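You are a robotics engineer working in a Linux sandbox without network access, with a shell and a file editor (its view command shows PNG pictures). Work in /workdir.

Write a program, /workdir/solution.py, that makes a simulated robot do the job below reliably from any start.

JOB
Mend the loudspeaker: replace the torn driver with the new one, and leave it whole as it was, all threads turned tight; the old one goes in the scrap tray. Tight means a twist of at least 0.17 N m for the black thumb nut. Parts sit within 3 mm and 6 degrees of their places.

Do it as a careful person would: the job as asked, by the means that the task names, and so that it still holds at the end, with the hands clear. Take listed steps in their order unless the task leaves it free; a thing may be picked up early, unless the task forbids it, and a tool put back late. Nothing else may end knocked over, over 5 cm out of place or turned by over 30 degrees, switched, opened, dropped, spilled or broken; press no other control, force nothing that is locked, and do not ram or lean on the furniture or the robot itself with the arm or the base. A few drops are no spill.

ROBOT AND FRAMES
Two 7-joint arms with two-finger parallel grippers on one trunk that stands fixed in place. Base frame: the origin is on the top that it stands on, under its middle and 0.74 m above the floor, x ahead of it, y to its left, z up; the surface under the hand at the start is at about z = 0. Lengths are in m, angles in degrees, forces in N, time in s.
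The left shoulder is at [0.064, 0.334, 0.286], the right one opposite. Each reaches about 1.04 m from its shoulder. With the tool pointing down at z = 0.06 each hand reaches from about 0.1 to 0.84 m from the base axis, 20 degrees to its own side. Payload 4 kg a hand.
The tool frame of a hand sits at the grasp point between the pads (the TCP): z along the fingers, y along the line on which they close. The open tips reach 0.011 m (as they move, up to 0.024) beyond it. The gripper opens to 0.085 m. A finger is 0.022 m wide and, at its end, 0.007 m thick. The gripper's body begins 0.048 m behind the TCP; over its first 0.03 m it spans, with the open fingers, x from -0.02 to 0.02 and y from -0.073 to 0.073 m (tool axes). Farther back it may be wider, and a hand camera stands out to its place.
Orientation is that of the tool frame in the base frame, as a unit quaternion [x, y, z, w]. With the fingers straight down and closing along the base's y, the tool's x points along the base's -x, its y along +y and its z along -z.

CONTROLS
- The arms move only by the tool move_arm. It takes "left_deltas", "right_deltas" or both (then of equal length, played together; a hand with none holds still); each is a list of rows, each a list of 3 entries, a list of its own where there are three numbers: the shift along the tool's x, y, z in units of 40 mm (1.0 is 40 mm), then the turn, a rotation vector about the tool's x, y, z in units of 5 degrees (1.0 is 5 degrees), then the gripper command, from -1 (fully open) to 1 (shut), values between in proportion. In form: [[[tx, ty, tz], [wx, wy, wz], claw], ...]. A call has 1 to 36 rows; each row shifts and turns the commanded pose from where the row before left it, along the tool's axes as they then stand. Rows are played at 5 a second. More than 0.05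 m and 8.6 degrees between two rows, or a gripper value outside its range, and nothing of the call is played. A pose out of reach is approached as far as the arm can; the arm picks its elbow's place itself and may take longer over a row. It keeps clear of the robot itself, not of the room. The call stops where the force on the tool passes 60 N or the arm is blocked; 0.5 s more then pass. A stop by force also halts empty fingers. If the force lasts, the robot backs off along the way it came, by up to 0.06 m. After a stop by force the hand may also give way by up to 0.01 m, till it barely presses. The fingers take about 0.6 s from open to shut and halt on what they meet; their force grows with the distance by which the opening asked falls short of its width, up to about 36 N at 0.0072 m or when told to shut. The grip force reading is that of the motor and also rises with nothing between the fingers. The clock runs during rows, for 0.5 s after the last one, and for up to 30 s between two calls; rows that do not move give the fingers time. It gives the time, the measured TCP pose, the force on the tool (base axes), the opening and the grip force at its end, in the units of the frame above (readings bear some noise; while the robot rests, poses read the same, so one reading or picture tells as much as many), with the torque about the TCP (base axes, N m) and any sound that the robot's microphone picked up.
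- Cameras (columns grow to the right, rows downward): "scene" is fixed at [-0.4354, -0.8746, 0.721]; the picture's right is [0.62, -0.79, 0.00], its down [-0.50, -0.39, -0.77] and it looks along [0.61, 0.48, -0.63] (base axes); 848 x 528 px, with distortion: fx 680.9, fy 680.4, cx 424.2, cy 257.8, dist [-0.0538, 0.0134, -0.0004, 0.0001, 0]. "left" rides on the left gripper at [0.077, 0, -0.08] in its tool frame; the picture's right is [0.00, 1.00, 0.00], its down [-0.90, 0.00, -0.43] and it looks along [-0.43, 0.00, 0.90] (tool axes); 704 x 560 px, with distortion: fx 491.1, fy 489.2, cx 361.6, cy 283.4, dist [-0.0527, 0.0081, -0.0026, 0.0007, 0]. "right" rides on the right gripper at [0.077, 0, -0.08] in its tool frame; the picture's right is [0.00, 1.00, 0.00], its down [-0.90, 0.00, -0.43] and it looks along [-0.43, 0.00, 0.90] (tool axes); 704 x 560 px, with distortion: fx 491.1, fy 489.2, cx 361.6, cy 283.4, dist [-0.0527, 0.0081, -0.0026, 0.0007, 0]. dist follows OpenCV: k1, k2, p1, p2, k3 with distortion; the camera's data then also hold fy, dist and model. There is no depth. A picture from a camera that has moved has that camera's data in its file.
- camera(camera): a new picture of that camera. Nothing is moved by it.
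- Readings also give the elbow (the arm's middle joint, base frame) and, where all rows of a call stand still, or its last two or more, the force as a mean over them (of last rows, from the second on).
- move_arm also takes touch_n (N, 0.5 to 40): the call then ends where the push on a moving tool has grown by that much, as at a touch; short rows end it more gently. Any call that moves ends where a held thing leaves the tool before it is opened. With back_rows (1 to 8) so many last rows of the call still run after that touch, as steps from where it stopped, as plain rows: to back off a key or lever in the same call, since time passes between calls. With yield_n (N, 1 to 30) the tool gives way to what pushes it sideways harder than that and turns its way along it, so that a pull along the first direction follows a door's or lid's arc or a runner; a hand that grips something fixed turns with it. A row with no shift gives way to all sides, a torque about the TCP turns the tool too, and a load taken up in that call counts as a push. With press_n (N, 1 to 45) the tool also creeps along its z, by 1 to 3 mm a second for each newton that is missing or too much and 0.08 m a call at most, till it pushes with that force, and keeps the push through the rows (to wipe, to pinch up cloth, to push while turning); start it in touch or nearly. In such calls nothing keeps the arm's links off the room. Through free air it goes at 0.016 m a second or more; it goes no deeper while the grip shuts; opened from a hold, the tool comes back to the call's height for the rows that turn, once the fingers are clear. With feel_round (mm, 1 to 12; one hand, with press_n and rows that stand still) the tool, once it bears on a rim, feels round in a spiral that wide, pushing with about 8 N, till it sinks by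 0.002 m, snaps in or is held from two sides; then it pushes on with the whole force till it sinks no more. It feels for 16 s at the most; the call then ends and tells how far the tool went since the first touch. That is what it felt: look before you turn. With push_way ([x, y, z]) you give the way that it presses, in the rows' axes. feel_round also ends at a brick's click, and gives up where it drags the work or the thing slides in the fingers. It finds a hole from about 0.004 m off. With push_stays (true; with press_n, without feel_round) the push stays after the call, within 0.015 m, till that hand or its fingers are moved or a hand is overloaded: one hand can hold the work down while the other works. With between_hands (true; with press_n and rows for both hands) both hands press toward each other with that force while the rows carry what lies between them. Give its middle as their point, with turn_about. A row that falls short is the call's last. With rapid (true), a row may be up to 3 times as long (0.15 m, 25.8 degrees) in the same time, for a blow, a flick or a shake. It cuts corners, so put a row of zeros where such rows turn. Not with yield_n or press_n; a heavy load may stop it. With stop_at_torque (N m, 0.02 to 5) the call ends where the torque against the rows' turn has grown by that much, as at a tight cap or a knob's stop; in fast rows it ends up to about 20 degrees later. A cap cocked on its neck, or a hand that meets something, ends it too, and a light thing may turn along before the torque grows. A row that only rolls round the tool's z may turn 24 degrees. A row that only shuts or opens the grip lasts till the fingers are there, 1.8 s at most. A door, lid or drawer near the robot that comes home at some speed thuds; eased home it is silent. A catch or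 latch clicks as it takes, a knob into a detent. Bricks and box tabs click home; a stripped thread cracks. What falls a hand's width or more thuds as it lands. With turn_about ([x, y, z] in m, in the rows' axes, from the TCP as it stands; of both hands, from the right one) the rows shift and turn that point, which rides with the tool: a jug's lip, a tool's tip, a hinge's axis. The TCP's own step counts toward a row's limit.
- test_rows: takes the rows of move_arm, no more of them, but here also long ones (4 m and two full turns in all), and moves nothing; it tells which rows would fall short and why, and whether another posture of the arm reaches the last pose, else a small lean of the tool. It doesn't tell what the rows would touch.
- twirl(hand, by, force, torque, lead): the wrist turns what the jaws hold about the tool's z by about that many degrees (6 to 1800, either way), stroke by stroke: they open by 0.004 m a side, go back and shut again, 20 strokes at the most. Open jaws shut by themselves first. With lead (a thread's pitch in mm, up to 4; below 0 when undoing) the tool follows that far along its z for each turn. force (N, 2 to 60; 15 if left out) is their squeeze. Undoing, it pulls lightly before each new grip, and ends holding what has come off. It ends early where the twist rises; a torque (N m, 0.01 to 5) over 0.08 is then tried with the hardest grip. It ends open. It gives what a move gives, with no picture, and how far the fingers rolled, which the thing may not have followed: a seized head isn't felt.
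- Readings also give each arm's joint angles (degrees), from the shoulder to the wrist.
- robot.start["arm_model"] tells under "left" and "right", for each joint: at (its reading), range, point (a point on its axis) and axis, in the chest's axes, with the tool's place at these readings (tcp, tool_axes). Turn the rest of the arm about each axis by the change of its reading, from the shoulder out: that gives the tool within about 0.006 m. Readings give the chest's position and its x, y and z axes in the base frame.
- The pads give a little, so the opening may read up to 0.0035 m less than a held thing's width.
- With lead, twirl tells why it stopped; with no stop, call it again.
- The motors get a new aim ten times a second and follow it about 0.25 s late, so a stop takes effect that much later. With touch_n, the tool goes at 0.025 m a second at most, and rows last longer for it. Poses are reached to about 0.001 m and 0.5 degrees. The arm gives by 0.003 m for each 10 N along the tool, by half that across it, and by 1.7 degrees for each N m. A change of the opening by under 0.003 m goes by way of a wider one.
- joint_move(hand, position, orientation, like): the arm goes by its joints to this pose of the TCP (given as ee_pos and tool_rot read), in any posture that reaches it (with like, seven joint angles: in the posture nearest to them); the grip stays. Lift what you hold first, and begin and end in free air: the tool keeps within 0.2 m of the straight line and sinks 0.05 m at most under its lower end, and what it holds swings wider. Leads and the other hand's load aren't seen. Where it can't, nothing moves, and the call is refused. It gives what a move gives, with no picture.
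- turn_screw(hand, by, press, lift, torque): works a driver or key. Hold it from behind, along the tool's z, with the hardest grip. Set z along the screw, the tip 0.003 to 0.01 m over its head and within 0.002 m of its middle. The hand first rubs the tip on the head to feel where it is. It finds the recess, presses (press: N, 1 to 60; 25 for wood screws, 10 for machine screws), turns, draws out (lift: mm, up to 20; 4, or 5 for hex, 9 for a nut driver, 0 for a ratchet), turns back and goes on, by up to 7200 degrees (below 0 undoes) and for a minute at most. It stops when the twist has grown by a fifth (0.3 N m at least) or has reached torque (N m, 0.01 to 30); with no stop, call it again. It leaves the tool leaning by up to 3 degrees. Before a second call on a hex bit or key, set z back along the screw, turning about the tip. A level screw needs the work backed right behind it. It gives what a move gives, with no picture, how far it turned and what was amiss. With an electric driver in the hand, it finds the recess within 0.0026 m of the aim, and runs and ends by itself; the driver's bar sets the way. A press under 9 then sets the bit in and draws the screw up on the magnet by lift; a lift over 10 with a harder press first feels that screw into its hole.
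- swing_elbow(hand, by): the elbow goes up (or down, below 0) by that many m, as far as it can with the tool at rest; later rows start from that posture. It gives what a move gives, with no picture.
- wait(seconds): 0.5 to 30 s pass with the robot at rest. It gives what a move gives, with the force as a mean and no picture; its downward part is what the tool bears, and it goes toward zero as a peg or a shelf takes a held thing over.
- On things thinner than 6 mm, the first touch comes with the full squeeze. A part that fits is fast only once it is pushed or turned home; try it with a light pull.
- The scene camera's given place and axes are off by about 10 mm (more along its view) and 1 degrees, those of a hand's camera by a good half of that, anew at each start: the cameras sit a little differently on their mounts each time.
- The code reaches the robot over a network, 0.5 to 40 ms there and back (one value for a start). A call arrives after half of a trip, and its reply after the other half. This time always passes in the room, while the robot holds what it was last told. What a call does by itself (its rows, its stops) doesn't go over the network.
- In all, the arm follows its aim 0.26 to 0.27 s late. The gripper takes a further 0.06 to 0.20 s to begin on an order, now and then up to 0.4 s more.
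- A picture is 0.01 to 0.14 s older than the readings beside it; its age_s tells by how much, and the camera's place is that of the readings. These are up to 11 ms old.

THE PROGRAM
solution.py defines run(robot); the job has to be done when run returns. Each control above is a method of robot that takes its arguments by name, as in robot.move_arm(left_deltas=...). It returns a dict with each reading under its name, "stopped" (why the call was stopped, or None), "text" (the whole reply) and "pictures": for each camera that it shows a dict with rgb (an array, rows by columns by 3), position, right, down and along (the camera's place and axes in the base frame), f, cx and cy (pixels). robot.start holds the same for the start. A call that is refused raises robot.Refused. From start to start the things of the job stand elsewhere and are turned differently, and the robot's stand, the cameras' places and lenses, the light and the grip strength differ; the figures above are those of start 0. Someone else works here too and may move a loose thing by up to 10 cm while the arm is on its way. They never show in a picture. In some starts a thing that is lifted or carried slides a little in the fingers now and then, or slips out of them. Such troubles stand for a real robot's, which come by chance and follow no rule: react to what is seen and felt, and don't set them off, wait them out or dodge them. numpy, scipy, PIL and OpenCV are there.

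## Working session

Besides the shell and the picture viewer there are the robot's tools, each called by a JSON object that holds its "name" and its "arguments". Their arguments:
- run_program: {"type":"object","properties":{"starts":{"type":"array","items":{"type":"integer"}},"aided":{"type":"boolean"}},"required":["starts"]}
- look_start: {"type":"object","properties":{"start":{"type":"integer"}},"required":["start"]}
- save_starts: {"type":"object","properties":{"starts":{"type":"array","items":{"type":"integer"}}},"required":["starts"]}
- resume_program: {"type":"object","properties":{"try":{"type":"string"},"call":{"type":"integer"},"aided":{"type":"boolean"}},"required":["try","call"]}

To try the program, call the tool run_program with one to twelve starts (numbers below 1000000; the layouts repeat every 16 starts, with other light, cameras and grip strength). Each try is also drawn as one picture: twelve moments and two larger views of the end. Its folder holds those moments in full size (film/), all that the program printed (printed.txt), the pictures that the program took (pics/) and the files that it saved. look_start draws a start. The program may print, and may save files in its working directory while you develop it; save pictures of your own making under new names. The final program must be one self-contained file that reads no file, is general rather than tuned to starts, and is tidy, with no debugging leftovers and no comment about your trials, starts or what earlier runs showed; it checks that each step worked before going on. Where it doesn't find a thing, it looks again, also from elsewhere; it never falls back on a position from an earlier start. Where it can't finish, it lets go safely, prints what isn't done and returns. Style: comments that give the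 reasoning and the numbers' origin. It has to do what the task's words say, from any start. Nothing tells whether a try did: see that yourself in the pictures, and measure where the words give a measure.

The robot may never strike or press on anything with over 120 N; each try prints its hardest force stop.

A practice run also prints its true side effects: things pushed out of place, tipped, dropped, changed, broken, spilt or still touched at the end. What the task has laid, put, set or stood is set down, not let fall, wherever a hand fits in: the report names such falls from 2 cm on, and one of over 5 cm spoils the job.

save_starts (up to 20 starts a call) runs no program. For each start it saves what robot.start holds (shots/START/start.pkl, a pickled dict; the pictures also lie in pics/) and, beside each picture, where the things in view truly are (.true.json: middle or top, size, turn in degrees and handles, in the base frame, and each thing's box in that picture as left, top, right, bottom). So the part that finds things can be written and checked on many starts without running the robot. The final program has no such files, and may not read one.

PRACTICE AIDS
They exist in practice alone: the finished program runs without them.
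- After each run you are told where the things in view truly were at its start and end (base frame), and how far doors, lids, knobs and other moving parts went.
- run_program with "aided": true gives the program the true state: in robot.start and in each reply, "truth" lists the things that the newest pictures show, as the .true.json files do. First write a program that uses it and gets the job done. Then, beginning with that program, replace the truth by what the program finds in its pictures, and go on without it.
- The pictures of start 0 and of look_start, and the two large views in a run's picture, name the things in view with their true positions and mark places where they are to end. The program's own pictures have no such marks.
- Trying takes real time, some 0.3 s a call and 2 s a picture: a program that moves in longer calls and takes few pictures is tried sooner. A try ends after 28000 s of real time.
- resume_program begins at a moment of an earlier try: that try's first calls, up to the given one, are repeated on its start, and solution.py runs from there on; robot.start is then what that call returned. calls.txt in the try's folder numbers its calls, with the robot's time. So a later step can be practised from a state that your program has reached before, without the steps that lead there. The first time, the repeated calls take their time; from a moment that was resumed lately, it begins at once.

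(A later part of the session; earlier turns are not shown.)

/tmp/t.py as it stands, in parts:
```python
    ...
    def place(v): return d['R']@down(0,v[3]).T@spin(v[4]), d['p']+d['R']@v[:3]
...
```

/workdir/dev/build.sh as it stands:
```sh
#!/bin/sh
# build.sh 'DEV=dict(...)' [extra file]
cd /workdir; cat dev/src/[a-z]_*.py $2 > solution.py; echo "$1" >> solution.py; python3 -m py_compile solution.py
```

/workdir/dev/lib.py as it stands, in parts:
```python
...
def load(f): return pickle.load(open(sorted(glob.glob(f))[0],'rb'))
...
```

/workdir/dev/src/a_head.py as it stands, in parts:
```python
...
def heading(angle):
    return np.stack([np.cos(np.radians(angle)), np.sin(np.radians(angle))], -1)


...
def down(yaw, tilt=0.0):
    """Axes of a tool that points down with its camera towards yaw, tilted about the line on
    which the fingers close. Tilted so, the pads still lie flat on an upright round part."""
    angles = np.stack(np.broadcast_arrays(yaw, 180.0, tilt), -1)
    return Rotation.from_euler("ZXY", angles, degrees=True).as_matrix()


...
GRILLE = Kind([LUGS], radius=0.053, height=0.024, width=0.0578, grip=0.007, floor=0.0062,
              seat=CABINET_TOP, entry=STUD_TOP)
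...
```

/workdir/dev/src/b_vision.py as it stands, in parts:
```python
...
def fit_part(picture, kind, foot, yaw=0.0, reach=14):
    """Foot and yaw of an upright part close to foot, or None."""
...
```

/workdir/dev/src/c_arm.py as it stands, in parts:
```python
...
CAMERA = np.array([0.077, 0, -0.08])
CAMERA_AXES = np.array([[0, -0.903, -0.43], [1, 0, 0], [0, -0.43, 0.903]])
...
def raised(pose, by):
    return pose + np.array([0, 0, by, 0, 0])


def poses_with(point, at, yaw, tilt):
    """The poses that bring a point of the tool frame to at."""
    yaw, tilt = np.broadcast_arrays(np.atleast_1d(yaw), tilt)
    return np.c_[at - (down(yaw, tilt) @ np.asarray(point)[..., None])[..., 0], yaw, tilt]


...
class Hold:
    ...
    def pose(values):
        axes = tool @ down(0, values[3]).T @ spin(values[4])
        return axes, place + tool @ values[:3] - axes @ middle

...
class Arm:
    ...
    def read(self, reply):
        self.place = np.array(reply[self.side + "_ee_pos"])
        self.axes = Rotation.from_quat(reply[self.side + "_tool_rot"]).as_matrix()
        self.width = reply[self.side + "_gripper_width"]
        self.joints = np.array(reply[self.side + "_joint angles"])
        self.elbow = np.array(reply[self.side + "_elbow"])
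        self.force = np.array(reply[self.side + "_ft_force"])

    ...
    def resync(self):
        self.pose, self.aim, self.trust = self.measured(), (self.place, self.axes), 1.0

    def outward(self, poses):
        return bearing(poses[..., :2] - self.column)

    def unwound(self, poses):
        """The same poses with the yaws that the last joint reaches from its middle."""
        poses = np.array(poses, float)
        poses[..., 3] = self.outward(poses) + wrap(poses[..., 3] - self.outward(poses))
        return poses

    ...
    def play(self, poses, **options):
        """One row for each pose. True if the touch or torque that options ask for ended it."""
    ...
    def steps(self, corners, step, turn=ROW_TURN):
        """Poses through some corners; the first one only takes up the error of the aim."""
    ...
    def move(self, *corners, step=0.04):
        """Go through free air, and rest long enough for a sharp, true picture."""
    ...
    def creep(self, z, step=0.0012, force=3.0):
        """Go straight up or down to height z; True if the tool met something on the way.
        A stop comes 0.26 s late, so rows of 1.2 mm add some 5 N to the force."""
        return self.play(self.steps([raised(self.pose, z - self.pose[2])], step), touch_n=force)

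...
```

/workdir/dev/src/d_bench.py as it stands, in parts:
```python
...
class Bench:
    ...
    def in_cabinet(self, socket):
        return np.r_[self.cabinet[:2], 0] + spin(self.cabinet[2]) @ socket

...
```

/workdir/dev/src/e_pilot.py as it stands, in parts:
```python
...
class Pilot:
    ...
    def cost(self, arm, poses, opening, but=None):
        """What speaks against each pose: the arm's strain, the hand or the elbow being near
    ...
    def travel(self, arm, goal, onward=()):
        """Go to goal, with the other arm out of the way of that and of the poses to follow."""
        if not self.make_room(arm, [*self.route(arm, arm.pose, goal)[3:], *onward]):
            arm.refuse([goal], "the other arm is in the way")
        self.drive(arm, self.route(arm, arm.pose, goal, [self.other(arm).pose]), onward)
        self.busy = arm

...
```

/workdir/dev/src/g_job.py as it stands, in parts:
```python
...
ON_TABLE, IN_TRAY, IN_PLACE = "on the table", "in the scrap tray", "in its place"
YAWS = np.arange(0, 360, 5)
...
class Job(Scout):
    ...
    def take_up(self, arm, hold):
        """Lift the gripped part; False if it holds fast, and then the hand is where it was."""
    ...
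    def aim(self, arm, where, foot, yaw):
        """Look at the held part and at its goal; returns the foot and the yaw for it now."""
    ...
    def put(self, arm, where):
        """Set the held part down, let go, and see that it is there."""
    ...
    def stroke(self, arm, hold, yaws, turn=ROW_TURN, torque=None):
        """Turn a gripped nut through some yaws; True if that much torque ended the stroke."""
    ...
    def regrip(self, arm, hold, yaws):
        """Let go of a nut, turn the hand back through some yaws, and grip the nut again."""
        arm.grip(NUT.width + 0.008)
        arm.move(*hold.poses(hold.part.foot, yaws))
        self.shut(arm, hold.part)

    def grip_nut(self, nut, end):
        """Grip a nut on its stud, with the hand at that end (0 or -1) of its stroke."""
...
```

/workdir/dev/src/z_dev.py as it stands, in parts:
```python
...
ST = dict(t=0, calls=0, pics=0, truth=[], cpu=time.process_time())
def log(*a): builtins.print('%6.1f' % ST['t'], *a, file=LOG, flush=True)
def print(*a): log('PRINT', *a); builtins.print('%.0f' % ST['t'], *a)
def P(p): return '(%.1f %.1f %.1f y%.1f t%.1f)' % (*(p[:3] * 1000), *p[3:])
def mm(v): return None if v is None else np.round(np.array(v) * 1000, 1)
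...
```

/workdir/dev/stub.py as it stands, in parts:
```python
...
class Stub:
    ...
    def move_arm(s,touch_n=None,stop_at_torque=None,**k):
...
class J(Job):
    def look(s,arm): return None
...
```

```bash
cd /workdir && grep -E '   T |stroke' runs/015_start3/log.txt | sed 's/  */ /g; s/the torque grew by the amount asked; the commanded pose is now the measured one/TQ/' | awk 'NR>9' | paste - - | cut -c1-210 | head -48
```

```text
 342.4 T 0.1 25 None [0.0, 0.06, -0.01] [-0. 0. -0.002]	 347.9 stroke False 1537 off [ 0.5 0.8 -1.1] f [0.1 2.6 0.9] q3 27 w 0.0245
 356.0 T 0.1 25 None [-0.04, 0.01, 0.03] [-0.006 0.007 -0.015]	 361.5 stroke False 1345 off [ 0.3 0.3 -0.5] f [-0.2 2.8 -0.9] q3 26 w 0.0249
 369.8 T 0.1 25 None [0.02, -0.03, 0.0] [0. 0.013 0.011]	 375.8 stroke False 1153 off [0.3 0.5 0.2] f [2. 1.3 0.6] q3 28 w 0.0245
 384.1 T 0.1 25 None [0.04, 0.02, 0.01] [-0. -0.013 -0.002]	 389.6 stroke False 961 off [0.5 0.4 1.6] f [0.1 1.2 2.6] q3 27 w 0.0249
 398.1 T 0.1 25 None [-0.03, -0.09, 0.01] [ 0.013 -0. -0.015]	 404.4 stroke False 769 off [0.6 0.6 1.3] f [0.6 2.7 1. ] q3 27 w 0.025
 412.5 T 0.1 25 None [-0.07, -0.01, -0.04] [-0. -0.013 -0.015]	 418.9 stroke False 577 off [0.4 0.4 0.5] f [ 0.3 0.3 -0.3] q3 27 w 0.0243
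 427.7 T 0.1 25 None [0.04, -0.02, -0.01] [ 0. 0.013 -0.002]	 433.3 stroke False 385 off [0.5 0.3 1.4] f [0.7 0.7 2.5] q3 28 w 0.0249
 442.6 stroke False 577 off [ 0.4 -0.2 0.8] f [2. 0.5 3.1] q3 64 w 0.0246	 456.3 stroke False 769 off [0.6 0.7 0.1] f [2. 1.9 2.4] q3 64 w 0.0245
 470.8 stroke False 961 off [0.5 0.7 0. ] f [2.1 1.5 1.7] q3 64 w 0.0246	 485.0 stroke False 1153 off [ 0.9 0.6 -0.4] f [2.9 0.3 2.5] q3 64 w 0.0249
 498.6 stroke False 1345 off [ 0.7 0.6 -1.1] f [4.4 0.1 0.7] q3 64 w 0.0244	 512.4 stroke False 1538 off [ 1. 1.3 -1.4] f [2. 2.7 1.3] q3 65 w 0.0248
 526.4 stroke False 1730 off [ 0.8 1.1 -1.3] f [2.6 0.4 0.5] q3 64 w 0.0244	 529.9 T 0.1 25 None [0.0, 0.07, 0.03] [ 0.006 -0.007 0.011]
 535.5 stroke False 1537 off [ 1. 0.3 -0.7] f [2.2 0.7 0.7] q3 30 w 0.0239	 543.5 T 0.1 25 None [0.03, -0.26, 0.03] [ 0.007 0.006 -0.015]
 549.1 stroke False 1346 off [1.2 1.2 0.1] f [ 0.5 3. -0.1] q3 30 w 0.0247	 558.1 T 0.1 25 None [0.02, -0.24, 0.02] [-0.02 -0.006 -0.002]
 563.7 stroke False 1154 off [1.2 1. 0.7] f [2.2 1.9 0. ] q3 30 w 0.0243	 572.1 T 0.1 25 None [0.01, -0.01, 0.04] [ 0.006 -0.007 -0.008]
 577.7 stroke False 962 off [1.2 1.1 1.1] f [2.7 2.5 1.2] q3 31 w 0.0246	 586.2 T 0.1 25 stopped in row 17 (left hand): TQ [-0.02, -0.02, -0.02] [-0.006 0.02 0.011]
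 589.9 stroke True 852 off [0. 0. 0.] f [ 2. 0.2 -0.4] q3 47 w 0.0248	 596.4 T 0.1 25 None [0.0, 0.03, -0.01] [ 0.017 0.048 -0.036]
 602.0 stroke False 660 off [ 1.4 1.3 -0.1] f [3.4 2.6 0.4] q3 31 w 0.025	 610.6 T 0.1 25 stopped in row 25 (left hand): TQ [-0.01, -0.03, -0.02] [ 0.008 -0.008 0.014]
 617.4 stroke True 468 off [0. 0. 0.] f [ 1.6 0.9 -0.1] q3 31 w 0.0249	 626.0 T 0.1 25 stopped in row 15 (left hand): TQ [0.01, 0.0, 0.0] [ 0.017 0.048 -0.004]
 629.9 stroke True 372 off [0. 0. 0.] f [1.8 0.2 0.8] q3 49 w 0.0245	 635.5 T 0.1 25 None [0.07, 0.06, -0.06] [0.016 0.016 0.028]
 641.1 stroke False 180 off [1.7 1.1 0. ] f [3.7 2.3 0.3] q3 29 w 0.0249	 649.4 T 0.1 25 None [0.03, 0.08, 0.23] [-0. -0.016 -0.002]
 654.9 stroke False -11 off [1.9 1. 0.7] f [2.6 1.9 1.6] q3 30 w 0.0246	 663.2 T 0.1 25 stopped in row 25 (left hand): TQ [0.01, 0.1, -0.23] [ 0. 0.013 -0.002]
 668.9 stroke True -199 off [0. 0. 0.] f [ 1.3 -1.5 -1.3] q3 30 w 0.0248	 677.6 T 0.6 3 None [0.06, -0.19, 0.5] [ 0.032 -0. 0.077]
 678.8 stroke False -202 off [ 1.2 0.7 -0.2] f [ 3.3 1.7 -0.2] q3 64 w 0.0242	 678.8 T 0.6 3 None [0.02, 0.04, 0.44] [0. 0. 0.]
 679.9 stroke False -205 off [ 1.2 0.5 -0.3] f [ 2.9 0.4 -0.1] q3 63 w 0.0248	 679.9 T 0.6 3 None [0.01, 0.0, 0.37] [0. 0. 0.]
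 681.1 stroke False -208 off [ 0.4 -0.1 -0.4] f [2.2 0.3 0.6] q3 64 w 0.0248	 681.1 T 0.6 3 None [0.0, 0.04, 0.32] [0. 0. 0.]
 682.2 stroke False -211 off [ 0.5 -0. -0.4] f [3.2 0.3 0.1] q3 63 w 0.0248	 682.2 T 0.6 3 None [-0.02, -0.1, 0.26] [0. 0. 0.]
 683.4 stroke False -214 off [ 0.5 -0.2 -0.4] f [2.8 0.2 0.2] q3 62 w 0.0248	 683.4 T 0.6 3 None [-0.02, -0.04, 0.29] [0. 0. 0.]
 684.5 stroke False -217 off [ 0.7 -0.1 -0.5] f [3.1 0.8 0.2] q3 62 w 0.0248	 684.5 T 0.6 3 None [0.02, -0.1, 0.25] [0. 0. 0.]
 685.7 stroke False -220 off [ 0.8 -0.1 -0.5] f [ 4.5 -0.5 0.4] q3 61 w 0.0248	 685.7 T 0.6 3 None [0.0, -0.22, 0.13] [0. 0. 0.]
 686.9 stroke False -223 off [ 0.9 -0.1 -0.5] f [ 5. -0.9 0.2] q3 61 w 0.0248	 686.9 T 0.6 3 None [-0.09, -0.22, 0.07] [0. 0. 0.]
 688.0 stroke False -226 off [ 0.9 -0.3 -0.4] f [ 4.4 -2. 0.9] q3 60 w 0.0246	 688.0 T 0.6 3 None [-0.02, -0.17, 0.26] [0. 0. 0.]
 689.2 stroke False -229 off [ 1.2 -0.6 -0.1] f [ 2.8 -0.7 0.1] q3 59 w 0.0242	 689.2 T 0.6 3 None [-0.03, 0.04, 0.31] [0. 0. 0.]
 690.3 stroke False -232 off [ 0. -1.5 -0.1] f [ 3.9 -1.7 0. ] q3 60 w 0.0246	 690.3 T 0.6 3 None [0.11, 0.11, 0.38] [0. 0. 0.]
 691.5 stroke False -235 off [ 0. -1.4 -0.1] f [ 3.9 -2.3 -0.1] q3 60 w 0.0246	 691.5 T 0.6 3 None [0.11, 0.07, 0.33] [0. 0. 0.]
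 692.6 stroke False -238 off [-1.7 -2.9 -0.1] f [ 2.7 -6.4 -0.3] q3 59 w 0.0245	 692.6 T 0.6 3 None [-0.02, 0.04, 0.37] [0. 0. 0.]
 693.8 stroke False -241 off [-1.7 -2.9 -0.2] f [ 1.7 -4.3 -0.3] q3 58 w 0.0245	 699.3 T 0.27 33 None [-0.02, -0.01, 0.28] [-0.016 0. -0.018]
 706.5 stroke False -288 off [ 2.3 -0. 0.6] f [ 4.5 -0.4 -0.7] q3 57 w 0.025	
```

```bash
cd /workdir && cat > /tmp/a.py <<'EOF'
exec(open('/workdir/dev/lib.py').read())
for run in ('014_start14','014_start0'):
  rows=[]
  for f in sorted(glob.glob(f'runs/{run}/cam_*.pkl')):
    d=pickle.load(open(f,'rb')); c=d['pic']; A=np.c_[c['right'],c['down'],c['along']]
    off=d['R'].T@(np.array(c['position'])-d['p']); rot=Rotation.from_matrix(CAMERA_AXES.T@d['R'].T@A).as_rotvec(degrees=True)
    rows.append([*off*1000,*rot,c.get('age_s',0)])
    if run=='014_start14' and f[-10:-4] in ('1002.9','1009.1','1010.8','0882.2'): print(f,np.round(rows[-1],2),d['mount'][:3]*1000,np.degrees(d['mount'][3:]))
  rows=np.array(rows); print(run,rows.mean(0),rows.std(0),np.abs(rows-rows.mean(0)).max(0))
print({k:v for k,v in c.items() if k!='rgb'},d['p'],d['R'])
EOF
python3 /tmp/a.py
```

```text
runs/014_start14/cam_0882.2.pkl [ 77.4   -0.14 -79.24   0.03   0.06   0.1    0.04] [-1.01 -3.56  1.7 ] [ 0.62  0.38 -0.01]
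runs/014_start14/cam_1002.9.pkl [ 77.01   1.02 -79.78   0.08   0.1    0.01   0.05] [ 3.32 -2.55  9.55] [ 0.27 -0.42 -0.49]
runs/014_start14/cam_1009.1.pkl [ 77.9   -0.57 -79.99   0.01   0.03   0.02   0.05] [ 3.32 -2.55  9.55] [ 0.27 -0.42 -0.49]
runs/014_start14/cam_1010.8.pkl [ 78.28  -0.05 -79.64  -0.04  -0.14   0.08   0.04] [ 3.32 -2.55  9.55] [ 0.27 -0.42 -0.49]
014_start14 [ 77.16   0.13 -79.51  -0.    -0.     0.02   0.04] [0.65 0.62 0.3  0.06 0.07 0.05 0.01] [1.33 1.5  0.65 0.15 0.15 0.11 0.02]
014_start0 [ 76.68  -0.43 -79.59   0.04  -0.03   0.     0.04] [0.76 0.48 0.24 0.06 0.09 0.06 0.01] [1.49 1.65 0.74 0.17 0.23 0.15 0.02]
{'position': array([ 0.16, -0.55,  0.25]), 'right': array([ 0.04, -1.  , -0.  ]), 'down': array([-0.9 , -0.04,  0.43]), 'along': array([-0.43, -0.02, -0.9 ]), 'f': 491.1, 'cx': 361.6, 'cy': 283.4, 'fy': 489.2, 'dist': array([-0.05,  0.01, -0.  ,  0.  ,  0.  ]), 'model': 'radial', 'age_s': 0.034} [ 0.08 -0.55  0.17] [[ 1.    0.04 -0.  ]
 [ 0.04 -1.    0.  ]
 [ 0.   -0.   -1.  ]]
```

```bash
cd /workdir && cat > dev/p3.py <<'EOF'
def probe(job):
    b=job.bench; r=job.robot.r; arm=job.busy
    def cam_tcp(pic):
        c=pic.data; R=np.c_[c['right'],c['down'],c['along']]@CAMERA_AXES.T
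        return np.array(c['position'])-R@CAMERA, R
    def rv(A,B): return np.round(Rotation.from_matrix(A@B.T).as_rotvec(degrees=True),2)
    poses=arm.unwound(poses_with(np.zeros(3),np.r_[b.cabinet[:2],0.17],YAWS,0)); c=job.cost(arm,poses,arm.width); p=poses[c.argmin()]
    job.travel(arm,p)
    rng=np.random.default_rng(0)
    for k in range(12):
        d=np.r_[rng.normal(size=2)*0.01,0.02,0,0] if k<6 else np.r_[0,0,0.01,0,0] if k<9 else np.zeros(5)
        arm.play(arm.steps([p+d,p],0.01 if k<6 else 0.0012)+[p]*2); pic=job.look(arm); t,R=cam_tcp(pic)
        s=fit_part(pic,GRILLE,b.grille.foot,b.grille.yaw)
        log('REP read',mm(arm.place-p[:3]),rv(arm.axes,down(*p[3:])),'cam',mm(t-p[:3]),rv(R,down(*p[3:])),'grille',s and np.round((s[0]-b.grille.foot)[:2]*1000,2))
    log('WAIT',[r.wait(seconds=1)[arm.side+'_wrist_torque'] for k in range(8)])
    log('STILL',[r.move_arm(**{arm.side+'_deltas':arm.rows([arm.pose]*4)})[arm.side+'_wrist_torque'] for k in range(8)])
    if abs(arm.joints[2])>100:
        out=arm.outward(arm.pose); g=np.r_[arm.column+0.31*heading(out),0.39,out,0]; job.travel(arm,g)
        q=arm.joints; like=[-out,0,0,90,0,90,0]; log('FLIP',q,like)
        try:
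            rep=r.joint_move(hand=arm.side,position=list(arm.place),orientation=list(Rotation.from_matrix(arm.axes).as_quat()),like=like)
            arm.read(rep); arm.resync(); log('FLIP done',arm.joints,P(arm.pose),rep['time_s'],rep['text'][-200:])
        except r.Refused as e: log('FLIP refused',e)
    nut=b.nuts[0]; arm,hold,yaws=job.grip_nut(nut,0)
    while True:
        job.stroke(arm,hold,yaws[1:])
        if nut.undone>2280 and job.take_up(arm,hold): break
        job.regrip(arm,hold,yaws[-2::-1])
    hold=arm.hold; yaw=yaws[len(yaws)//2]
    for off in ((0,0),(1.5,0),(0,-2.5),(-2,2),(0,1.5),(3,1)):
        foot=b.in_cabinet(nut.socket); arm.move(raised(hold.poses(foot,yaw)[0],0.013),step=0.01)
        foot,yaw=job.aim(arm,IN_PLACE,foot,yaw); pose=hold.poses(foot+np.r_[off,0]/1000,yaw)[0]
        arm.move(raised(pose,0.011)); arm.creep(pose[2]-0.004); log('FEEL off',off,'high %.1f'%(1000*(arm.place[2]-pose[2])))
        if arm.place[2]-pose[2]>0.003:
            t0=ST['t']; rep=r.move_arm(**{arm.side+'_deltas':arm.rows([arm.pose]*2)},press_n=5,feel_round=4); arm.read(rep); arm.resync()
            log('FEEL %.1f s'%(rep['time_s']-t0),mm(arm.place-hold.poses(foot,yaw)[0][:3]),arm.force,rep['stopped'],[l for l in rep['text'].split('\n') if not l.startswith(('left_','right_','chest','time_s','stopped'))])
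        arm.creep(pose[2]+0.012,0.0012,5)
    job.put(arm,ON_TABLE)
EOF
dev/build.sh 'DEV=dict(steps=[0],probe=1)' dev/p3.py
```

```text
(no output)
```

{"name": "run_program", "arguments": {"starts": [0,14], "aided": true}}

```text
start 0: the program ran to its end; ended at 536 s after 258 calls; force stops 0; side effects: source nut0 is still touched; picture: runs/016_start0/film.png
truly, at the start (base frame, m): loudspeaker cabinet middle [0.023, -0.55, 0.051], turned -91.0 degrees; new driver middle [0.156, -0.381, 0.019], turned -56.0 degrees; round grille middle [0.038, -0.551, 0.097], turned -91.0 degrees; black thumb nut middle [0.074, -0.551, 0.104], turned -91.0 degrees; black thumb nut middle [0.007, -0.588, 0.104], turned -91.0 degrees; black thumb nut middle [0.008, -0.512, 0.104], turned -91.0 degrees; scrap tray top [0.184, -0.562, 0.004], turned 98.0 degrees; loudspeaker leaflet middle [0.4, -0.416, 0.133], turned -97.0 degrees; scrap tray middle [0.184, -0.562, 0.013], turned 98.0 degrees; camera bracket middle [0.275, 0.18, 0.045], turned -90.0 degrees
truly, at the end (base frame, m): loudspeaker cabinet middle [0.045, -0.546, 0.051], turned -95.0 degrees; new driver middle [0.156, -0.381, 0.019], turned -56.0 degrees; round grille middle [0.06, -0.547, 0.097], turned -95.0 degrees; black thumb nut middle [0.052, -0.545, 0.145], turned -16.0 degrees; black thumb nut middle [0.026, -0.583, 0.104], turned -95.0 degrees; black thumb nut middle [0.033, -0.507, 0.104], turned -95.0 degrees; scrap tray top [0.186, -0.563, 0.004], turned 97.0 degrees; scrap tray middle [0.186, -0.563, 0.013], turned 97.0 degrees; loudspeaker leaflet middle [0.4, -0.416, 0.133], turned -97.0 degrees; camera bracket middle [0.275, 0.18, 0.045], turned -90.0 degrees
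475 Trying to probe: the goal was moved
 YAWS[::2])[1].min()
            ~~~~~~~~~~~~~^^^^^^^^^^^^^^^^^^^^^^^^^^^^^^^^
  File "solution.py", line 1354, in grips_at
    poses = arm.unwound(hold.poses(feet, yaws))
                        ~~~~~~~~~~^^^^^^^^^^^^
  File "solution.py", line 557, in poses
    return poses_with(self.foot, foot, yaw, self.tilt)
  File "solution.py", line 534, in poses_with
    return np.c_[at - (down(yaw, tilt) @ np.asarray(point)[..., None])[..., 0], yaw, tilt]
                 ~~~^~~~~~~~~~~~~~~~~~~~~~~~~~~~~~~~~~~~~~~~~~~~~~~~~~~~~~~~~~
TypeError: unsupported operand type(s) for -: 'NoneType' and 'float'

start 14: the program ran to its end; ended at 722 s after 358 calls; force stops 0; side effects: none; picture: runs/016_start14/film.png
truly, at the start (base frame, m): loudspeaker cabinet middle [0.251, -0.267, 0.051], turned 0.0 degrees; new driver middle [0.308, -0.566, 0.019], turned 108.0 degrees; round grille middle [0.251, -0.251, 0.097], turned 0.0 degrees; black thumb nut middle [0.251, -0.216, 0.104], turned 0.0 degrees; black thumb nut middle [0.289, -0.282, 0.104], turned 0.0 degrees; black thumb nut middle [0.213, -0.282, 0.104], turned 0.0 degrees; scrap tray top [0.39, -0.419, 0.004], turned -57.0 degrees; loudspeaker leaflet middle [0.499, -0.113, 0.133], turned -60.0 degrees; scrap tray middle [0.39, -0.419, 0.013], turned -57.0 degrees
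truly, at the end (base frame, m): loudspeaker cabinet middle [0.251, -0.25, 0.051], turned 1.0 degrees; new driver middle [0.308, -0.566, 0.019], turned 108.0 degrees; round grille middle [0.251, -0.234, 0.097], turned 1.0 degrees; black thumb nut middle [0.219, -0.06, 0.015], turned -115.0 degrees; black thumb nut middle [0.29, -0.264, 0.104], turned 2.0 degrees; black thumb nut middle [0.214, -0.266, 0.104], turned 2.0 degrees; scrap tray top [0.39, -0.419, 0.004], turned -57.0 degrees; loudspeaker leaflet middle [0.499, -0.113, 0.133], turned -60.0 degrees
472 Trying to probe: nut 1 is not seen on the table
719 The loudspeaker is mended.
```

```bash
cd /workdir && grep -E 'REP|WAIT|STILL|FLIP' runs/016_start0/log.txt | sed 's/  */ /g' | cut -c1-260;  grep -E 'REP' runs/016_start14/log.txt | sed 's/  */ /g' | cut -c1-200; awk '/FEEL off/{f=1} f&&n++<22' runs/016_start14/log.txt | sed 's/  */ /g' | cut -c1-290
```

```text
 118.9 REP read [-0.9 2.4 0.3] [0.01 0.16 0.34] cam [-0.4 2.9 -0.5] [-0.02 0.16 0.26] grille [-0.01 0.6 ]
 121.4 REP read [0.2 2.8 0.1] [0.01 0.16 0.34] cam [ 1.2 3.5 -0.5] [-0.07 0.12 0.28] grille [0.21 0.71]
 123.9 REP read [-1. 3.1 0.4] [0.01 0.16 0.34] cam [-0.3 3.7 -0.2] [-0.02 0.15 0.28] grille [0.18 0.76]
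 126.3 REP read [ 0.5 2.5 -0.1] [0.01 0.16 0.34] cam [ 1.4 3.3 -0.5] [-0.06 0.12 0.24] grille [0.3 0.91]
 128.8 REP read [-0.2 0.6 0.1] [0.01 0.16 0.34] cam [ 0.6 1.3 -0.4] [-0.03 0.13 0.26] grille [0.07 0.69]
 131.3 REP read [-0.5 1. -0.2] [0.01 0.16 0.34] cam [ 0.4 1.7 -0.7] [-0.03 0.13 0.25] grille [0.15 0.73]
 136.2 REP read [-0.3 2.4 0.1] [0.01 0.16 0.34] cam [ 0.6 3.1 -0.4] [-0.03 0.11 0.28] grille [0.19 0.7 ]
 141.0 REP read [-0.4 2.3 -0.4] [0.01 0.16 0.34] cam [ 0.4 3.1 -0.9] [-0.02 0.14 0.28] grille [0.21 0.72]
 145.9 REP read [0.3 1.4 0.2] [0.01 0.16 0.34] cam [ 0.9 1.9 -0.2] [-0.02 0.13 0.28] grille [-0.01 0.67]
 147.6 REP read [0.3 1.3 0.2] [0.01 0.16 0.34] cam [ 1. 1.9 -0.1] [-0.02 0.12 0.27] grille [0.03 0.73]
 149.3 REP read [0.3 1.3 0.2] [0.01 0.16 0.34] cam [ 1. 1.9 -0.1] [-0.03 0.12 0.27] grille [0.04 0.73]
 150.9 REP read [0.3 1.3 0.2] [0.01 0.16 0.34] cam [ 1. 1.9 -0.1] [-0.02 0.12 0.27] grille [0.02 0.73]
 150.9 WAIT [[0.01, 0.02, 0.01], [-0.02, 0.0, -0.01], [-0.02, -0.02, -0.02], [0.01, 0.0, 0.03], [0.01, -0.01, 0.01], [0.01, -0.01, -0.04], [-0.01, 0.01, 0.02], [0.03, 0.0, 0.04]]
 150.9 STILL [[-0.01, 0.01, -0.03], [-0.05, -0.02, -0.04], [-0.02, -0.02, 0.03], [-0.01, 0.0, 0.0], [-0.04, -0.01, 0.02], [-0.01, -0.01, 0.0], [0.01, 0.0, 0.0], [0.01, -0.01, 0.01]]
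 481.2 REP read [-0. 1.8 2. ] [-0.08 0.08 -0.16] cam [0.6 2.2 1.4] [-0.17 0.08 -0.24] grille [-0.2 0.38]
 483.8 REP read [-1. 0.8 2.4] [-0.08 0.08 -0.16] cam [-0.3 1.2 1.9] [-0.18 0.08 -0.23] grille None
 486.2 REP read [1.2 0.9 1.5] [-0.08 0.08 -0.16] cam [1.8 1.5 0.8] [-0.19 0.05 -0.23] grille None
 488.6 REP read [-1.7 -1.2 1.2] [-0.08 0.08 -0.16] cam [-1. -0.5 0.7] [-0.19 0.07 -0.24] grille [-0.1 0.3]
 491.0 REP read [-2.7 -0.1 2.4] [-0.08 0.08 -0.16] cam [-1.9 0.4 2. ] [-0.17 0.07 -0.21] grille [-0.25 0.41]
 493.5 REP read [-1.8 1.1 1.2] [-0.08 0.08 -0.16] cam [-1. 1.5 0.7] [-0.17 0.06 -0.24] grille None
 498.3 REP read [-1.3 1.3 0.7] [ 0.08 -0.24 -0.16] cam [-0.3 1.8 0.3] [ 0.06 -0.32 -0.2 ] grille [0.08 0.39]
 503.2 REP read [-1.5 -0.2 1.7] [ 0.08 -0.24 -0.16] cam [-0.5 0.3 1.1] [ 0.05 -0.3 -0.19] grille [0.05 0.27]
 508.1 REP read [-2.1 0.5 2.1] [ 0.08 -0.24 -0.16] cam [-0.9 1.2 1.7] [ 0.05 -0.3 -0.19] grille [-0.03 0.59]
 509.9 REP read [-2. 0.4 2.2] [ 0.08 -0.24 -0.16] cam [-0.8 1.2 1.7] [ 0.05 -0.3 -0.19] grille [0.05 0.58]
 511.6 REP read [-2. 0.4 2.2] [ 0.08 -0.24 -0.16] cam [-0.8 1.2 1.7] [ 0.05 -0.3 -0.19] grille [0.04 0.59]
 513.3 REP read [-2. 0.4 2.2] [ 0.08 -0.24 -0.16] cam [-0.8 1.2 1.7] [ 0.05 -0.3 -0.19] grille [0.05 0.59]
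 513.3 WAIT [[0.02, 0.0, 0.0], [0.03, 0.02, 0.01], [-0.01, 0.01, 0.02], [-0.01, 0.03, 0.01], [0.03, 0.01, -0.01], [0.01, 0.02, 0.02], [0.01, 0.03, -0.04], [-0.02, 0.0, -0.02]]
 513.3 STILL [[0.01, 0.01, 0.01], [0.01, -0.01, -0.01], [0.01, 0.01, -0.01], [0.03, -0.02, -0.03], [-0.01, -0.01, 0.0], [0.02, -0.01, -0.02], [0.0, -0.01, 0.01], [0.0, 0.0, 0.03]]
 127.6 REP read [ 0.7 -0.8 0.7] [ 0.15 -0.21 0.15] cam [ 1.9 -1.1 0.1] [ 0.18 -0.31 0.09] grille [-0.25 0.78]
 130.1 REP read [ 0.2 -0.3 0.3] [ 0.15 -0.21 0.15] cam [ 1.4 -0.5 -0.1] [ 0.14 -0.28 0.08] grille [-0.29 0.69]
 132.7 REP read [ 1. -0.6 1.1] [ 0.15 -0.21 0.15] cam [ 1.9 -0.8 0.5] [ 0.14 -0.27 0.09] grille [-0.34 0.84]
 135.3 REP read [-0.4 -0.7 0.3] [ 0.13 -0.09 0.04] cam [ 0.8 -1.1 -0.1] [ 0.12 -0.14 0.04] grille [-0.4 0.6]
 137.8 REP read [ 0.1 -0.7 -0.2] [ 0.13 -0.09 0.04] cam [ 1.2 -1.1 -0.6] [ 0.11 -0.15 0.04] grille [-0.42 0.64]
 140.3 REP read [ 0.1 -1.4 0. ] [ 0.13 -0.09 0.04] cam [ 1.3 -1.8 -0.6] [ 0.07 -0.13 0.04] grille [-0.38 0.57]
 145.2 REP read [ 0.5 -0.1 0.3] [ 0.13 -0.09 0.04] cam [ 1.5 -0.2 -0.1] [ 0.1 -0.16 0.04] grille [-0.39 0.78]
 150.2 REP read [ 0.4 -0.5 0.8] [ 0.15 -0.21 0.04] cam [ 1.5 -0.6 0.4] [ 0.11 -0.16 0.04] grille [-0.32 0.82]
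 155.2 REP read [ 0.5 -0.4 0.5] [ 0.13 -0.09 0.04] cam [ 1.5 -0.5 0.1] [ 0.1 -0.16 0.04] grille [-0.4 0.85]
 156.9 REP read [ 0.6 -0.4 0.6] [ 0.15 -0.21 0.04] cam [ 1.6 -0.5 0.1] [ 0.11 -0.16 0.04] grille [-0.33 0.86]
 158.7 REP read [ 0.6 -0.4 0.6] [ 0.15 -0.21 0.04] cam [ 1.6 -0.5 0.1] [ 0.11 -0.16 0.04] grille [-0.33 0.86]
 160.5 REP read [ 0.6 -0.4 0.6] [ 0.15 -0.21 0.04] cam [ 1.6 -0.5 0.1] [ 0.11 -0.16 0.04] grille [-0.33 0.85]
 481.4 REP read [-0.1 -0.3 0. ] [-0.07 -0.25 -0.08] cam [ 1. -0.8 -0.2] [ 0. -0.3 -0.16] grille [0.12 0.23]
 484.0 REP read [-0.6 -0.4 -0.4] [ 0.06 -0.34 -0.08] cam [ 0.6 -0.8 -0.6] [ 0.01 -0.32 -0.16] grille [0.19 0.26]
 486.6 REP read [-0.4 -0.3 0. ] [-0.07 -0.25 -0.08] cam [ 0.8 -0.7 -0.2] [ 0. -0.31 -0.16] grille [0.2 0.26]
 489.2 REP read [ 0.4 -0.8 0.2] [ 0.06 -0.34 -0.08] cam [ 1.5 -1.3 -0. ] [ 0.01 -0.33 -0.16] grille [0.16 0.18]
 491.7 REP read [-0.3 -0.3 -0.2] [-0.07 -0.25 -0.08] cam [ 0.8 -0.7 -0.5] [ 0. -0.3 -0.16] grille [0.18 0.27]
 494.2 REP read [-0.8 -0.2 -0.1] [-0.07 -0.25 -0.08] cam [ 0.4 -0.4 -0.5] [-0. -0.29 -0.16] grille [0.19 0.29]
 499.1 REP read [-0.5 -0.5 0. ] [-0.07 -0.25 -0.08] cam [ 0.7 -0.7 -0.4] [ 0. -0.3 -0.15] grille [0.18 0.31]
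 504.1 REP read [-0.5 -0.4 0.1] [ 0.06 -0.34 -0.08] cam [ 0.8 -0.6 -0.3] [ 0.01 -0.32 -0.16] grille [0.18 0.35]
 509.0 REP read [-0.4 -0.6 0. ] [-0.07 -0.25 -0.08] cam [ 0.8 -0.8 -0.4] [ 0. -0.3 -0.15] grille [0.16 0.3 ]
 510.8 REP read [-0.3 -0.6 0.1] [ 0.06 -0.34 -0.08] cam [ 1. -0.8 -0.3] [ 0.01 -0.31 -0.16] grille [0.2 0.29]
 512.5 REP read [-0.3 -0.6 0.1] [ 0.06 -0.34 -0.08] cam [ 1. -0.8 -0.3] [ 0.01 -0.31 -0.16] grille [0.2 0.29]
 514.2 REP read [-0.3 -0.6 0.1] [ 0.06 -0.34 -0.08] cam [ 1. -0.8 -0.3] [ 0.01 -0.31 -0.16] grille [0.2 0.29]
 374.0 FEEL off (0, 0) high 5.2
 374.0 FEEL 3.1 s [-0.2 -0.1 -0.6] [-0.1 0.5 0. ] stopped in row 2 (right hand): it sank and bears again, or is held from two sides; the commanded pose is now the measured one ["right joints allow a turn about the tool's z of: [180.0, -280.0]", 'the right tool went since the first touch: [
 378.5 creep True to 146.6 at (252.1 -216.1 134.0 y30.3 t-0.5) f [ 0.1 -0.5 0. ]
 380.0 see_hold nut 1 [0.84 0.96] foot-plan [ 0.8 0.7 -0.1] dtilt -0.7 w 0.0243 | err [ 1.4 -0. -0.2] yaw 48.0 tilt 2
 380.0 see_cabinet True [0.86] [ 253.3 -257.9] 0.79 | err [1.4 0.4 0. ] yaw -0.2 tilt 0
 383.4 creep True to 131.2 at (253.0 -214.4 141.0 y30.3 t-0.7) f [-0.2 0.6 -0.2]
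 383.4 FEEL off (1.5, 0) high 5.8
 383.4 FEEL 4.1 s [-0.5 -0. -0.9] [0.4 1. 0.2] stopped in row 2 (right hand): it sank and bears again, or is held from two sides; the commanded pose is now the measured one ["right joints allow a turn about the tool's z of: [180.0, -280.0]", 'the right tool went since the first touch: [-0.
 388.9 creep True to 147.2 at (251.3 -213.4 134.3 y30.3 t-0.8) f [-0.4 1.1 -0.4]
 390.4 FORCE [0.4, 0.8, -10.4] [0.2523, -0.2131, 0.145]
 390.4 see_hold nut 1 [0.41 0.19] foot-plan [ 0.8 0.7 -0.2] dtilt -0.0 w 0.0243 | err [ 1.1 -0.2 0.8] yaw 47.0 tilt 5
 390.4 see_cabinet True [0.61] [ 252.5 -262.7] 0.64 | err [ -1.3 -10.4 1. ] yaw -0.4 tilt 5
 393.1 creep True to 131.2 at (251.3 -220.8 148.8 y30.3 t-1.1) f [0.4 0.4 0.3]
 393.1 FEEL off (0, -2.5) high 13.6
 393.1 FEEL 3.0 s [-0.4 -1.5 6. ] [-0.2 0.4 0.8] stopped in row 2 (right hand): it sank and bears again, or is held from two sides; the commanded pose is now the measured one ["right joints allow a turn about the tool's z of: [180.0, -180.0]", 'the right tool went since the first touch: [-
 397.9 creep False to 147.2 at (250.3 -220.0 146.9 y30.3 t-0.6) f [ 1.5 -0.3 -0.2]
 399.2 see_hold nut 1 [0.44 0.04] foot-plan [ 2.1 -0. 0.5] dtilt -6.2 w 0.0243 | err [1.8 0.2 0.3] yaw 47.0 tilt 7
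 399.2 see_cabinet True [0.66] [ 253. -261.] 0.59 | err [ 2.1 -4.7 0. ] yaw -0.4 tilt 0
 403.2 creep True to 131.8 at (253.0 -215.0 141.3 y30.3 t-6.9) f [-0.5 0.1 0.9]
 403.2 FEEL off (-2, 2) high 5.5
 403.2 FEEL 4.5 s [-1.8 4.9 -1.5] [ 0.3 -0.5 0.8] stopped in row 2 (right hand): it sank and bears again, or is held from two sides; the commanded pose is now the measured one ["right joints allow a turn about the tool's z of: [280.0, -280.0]", 'the right tool went since the first touch: [
 409.2 creep True to 147.8 at (252.9 -211.0 134.5 y30.5 t-6.6) f [-1.2 0.5 0.2]
```

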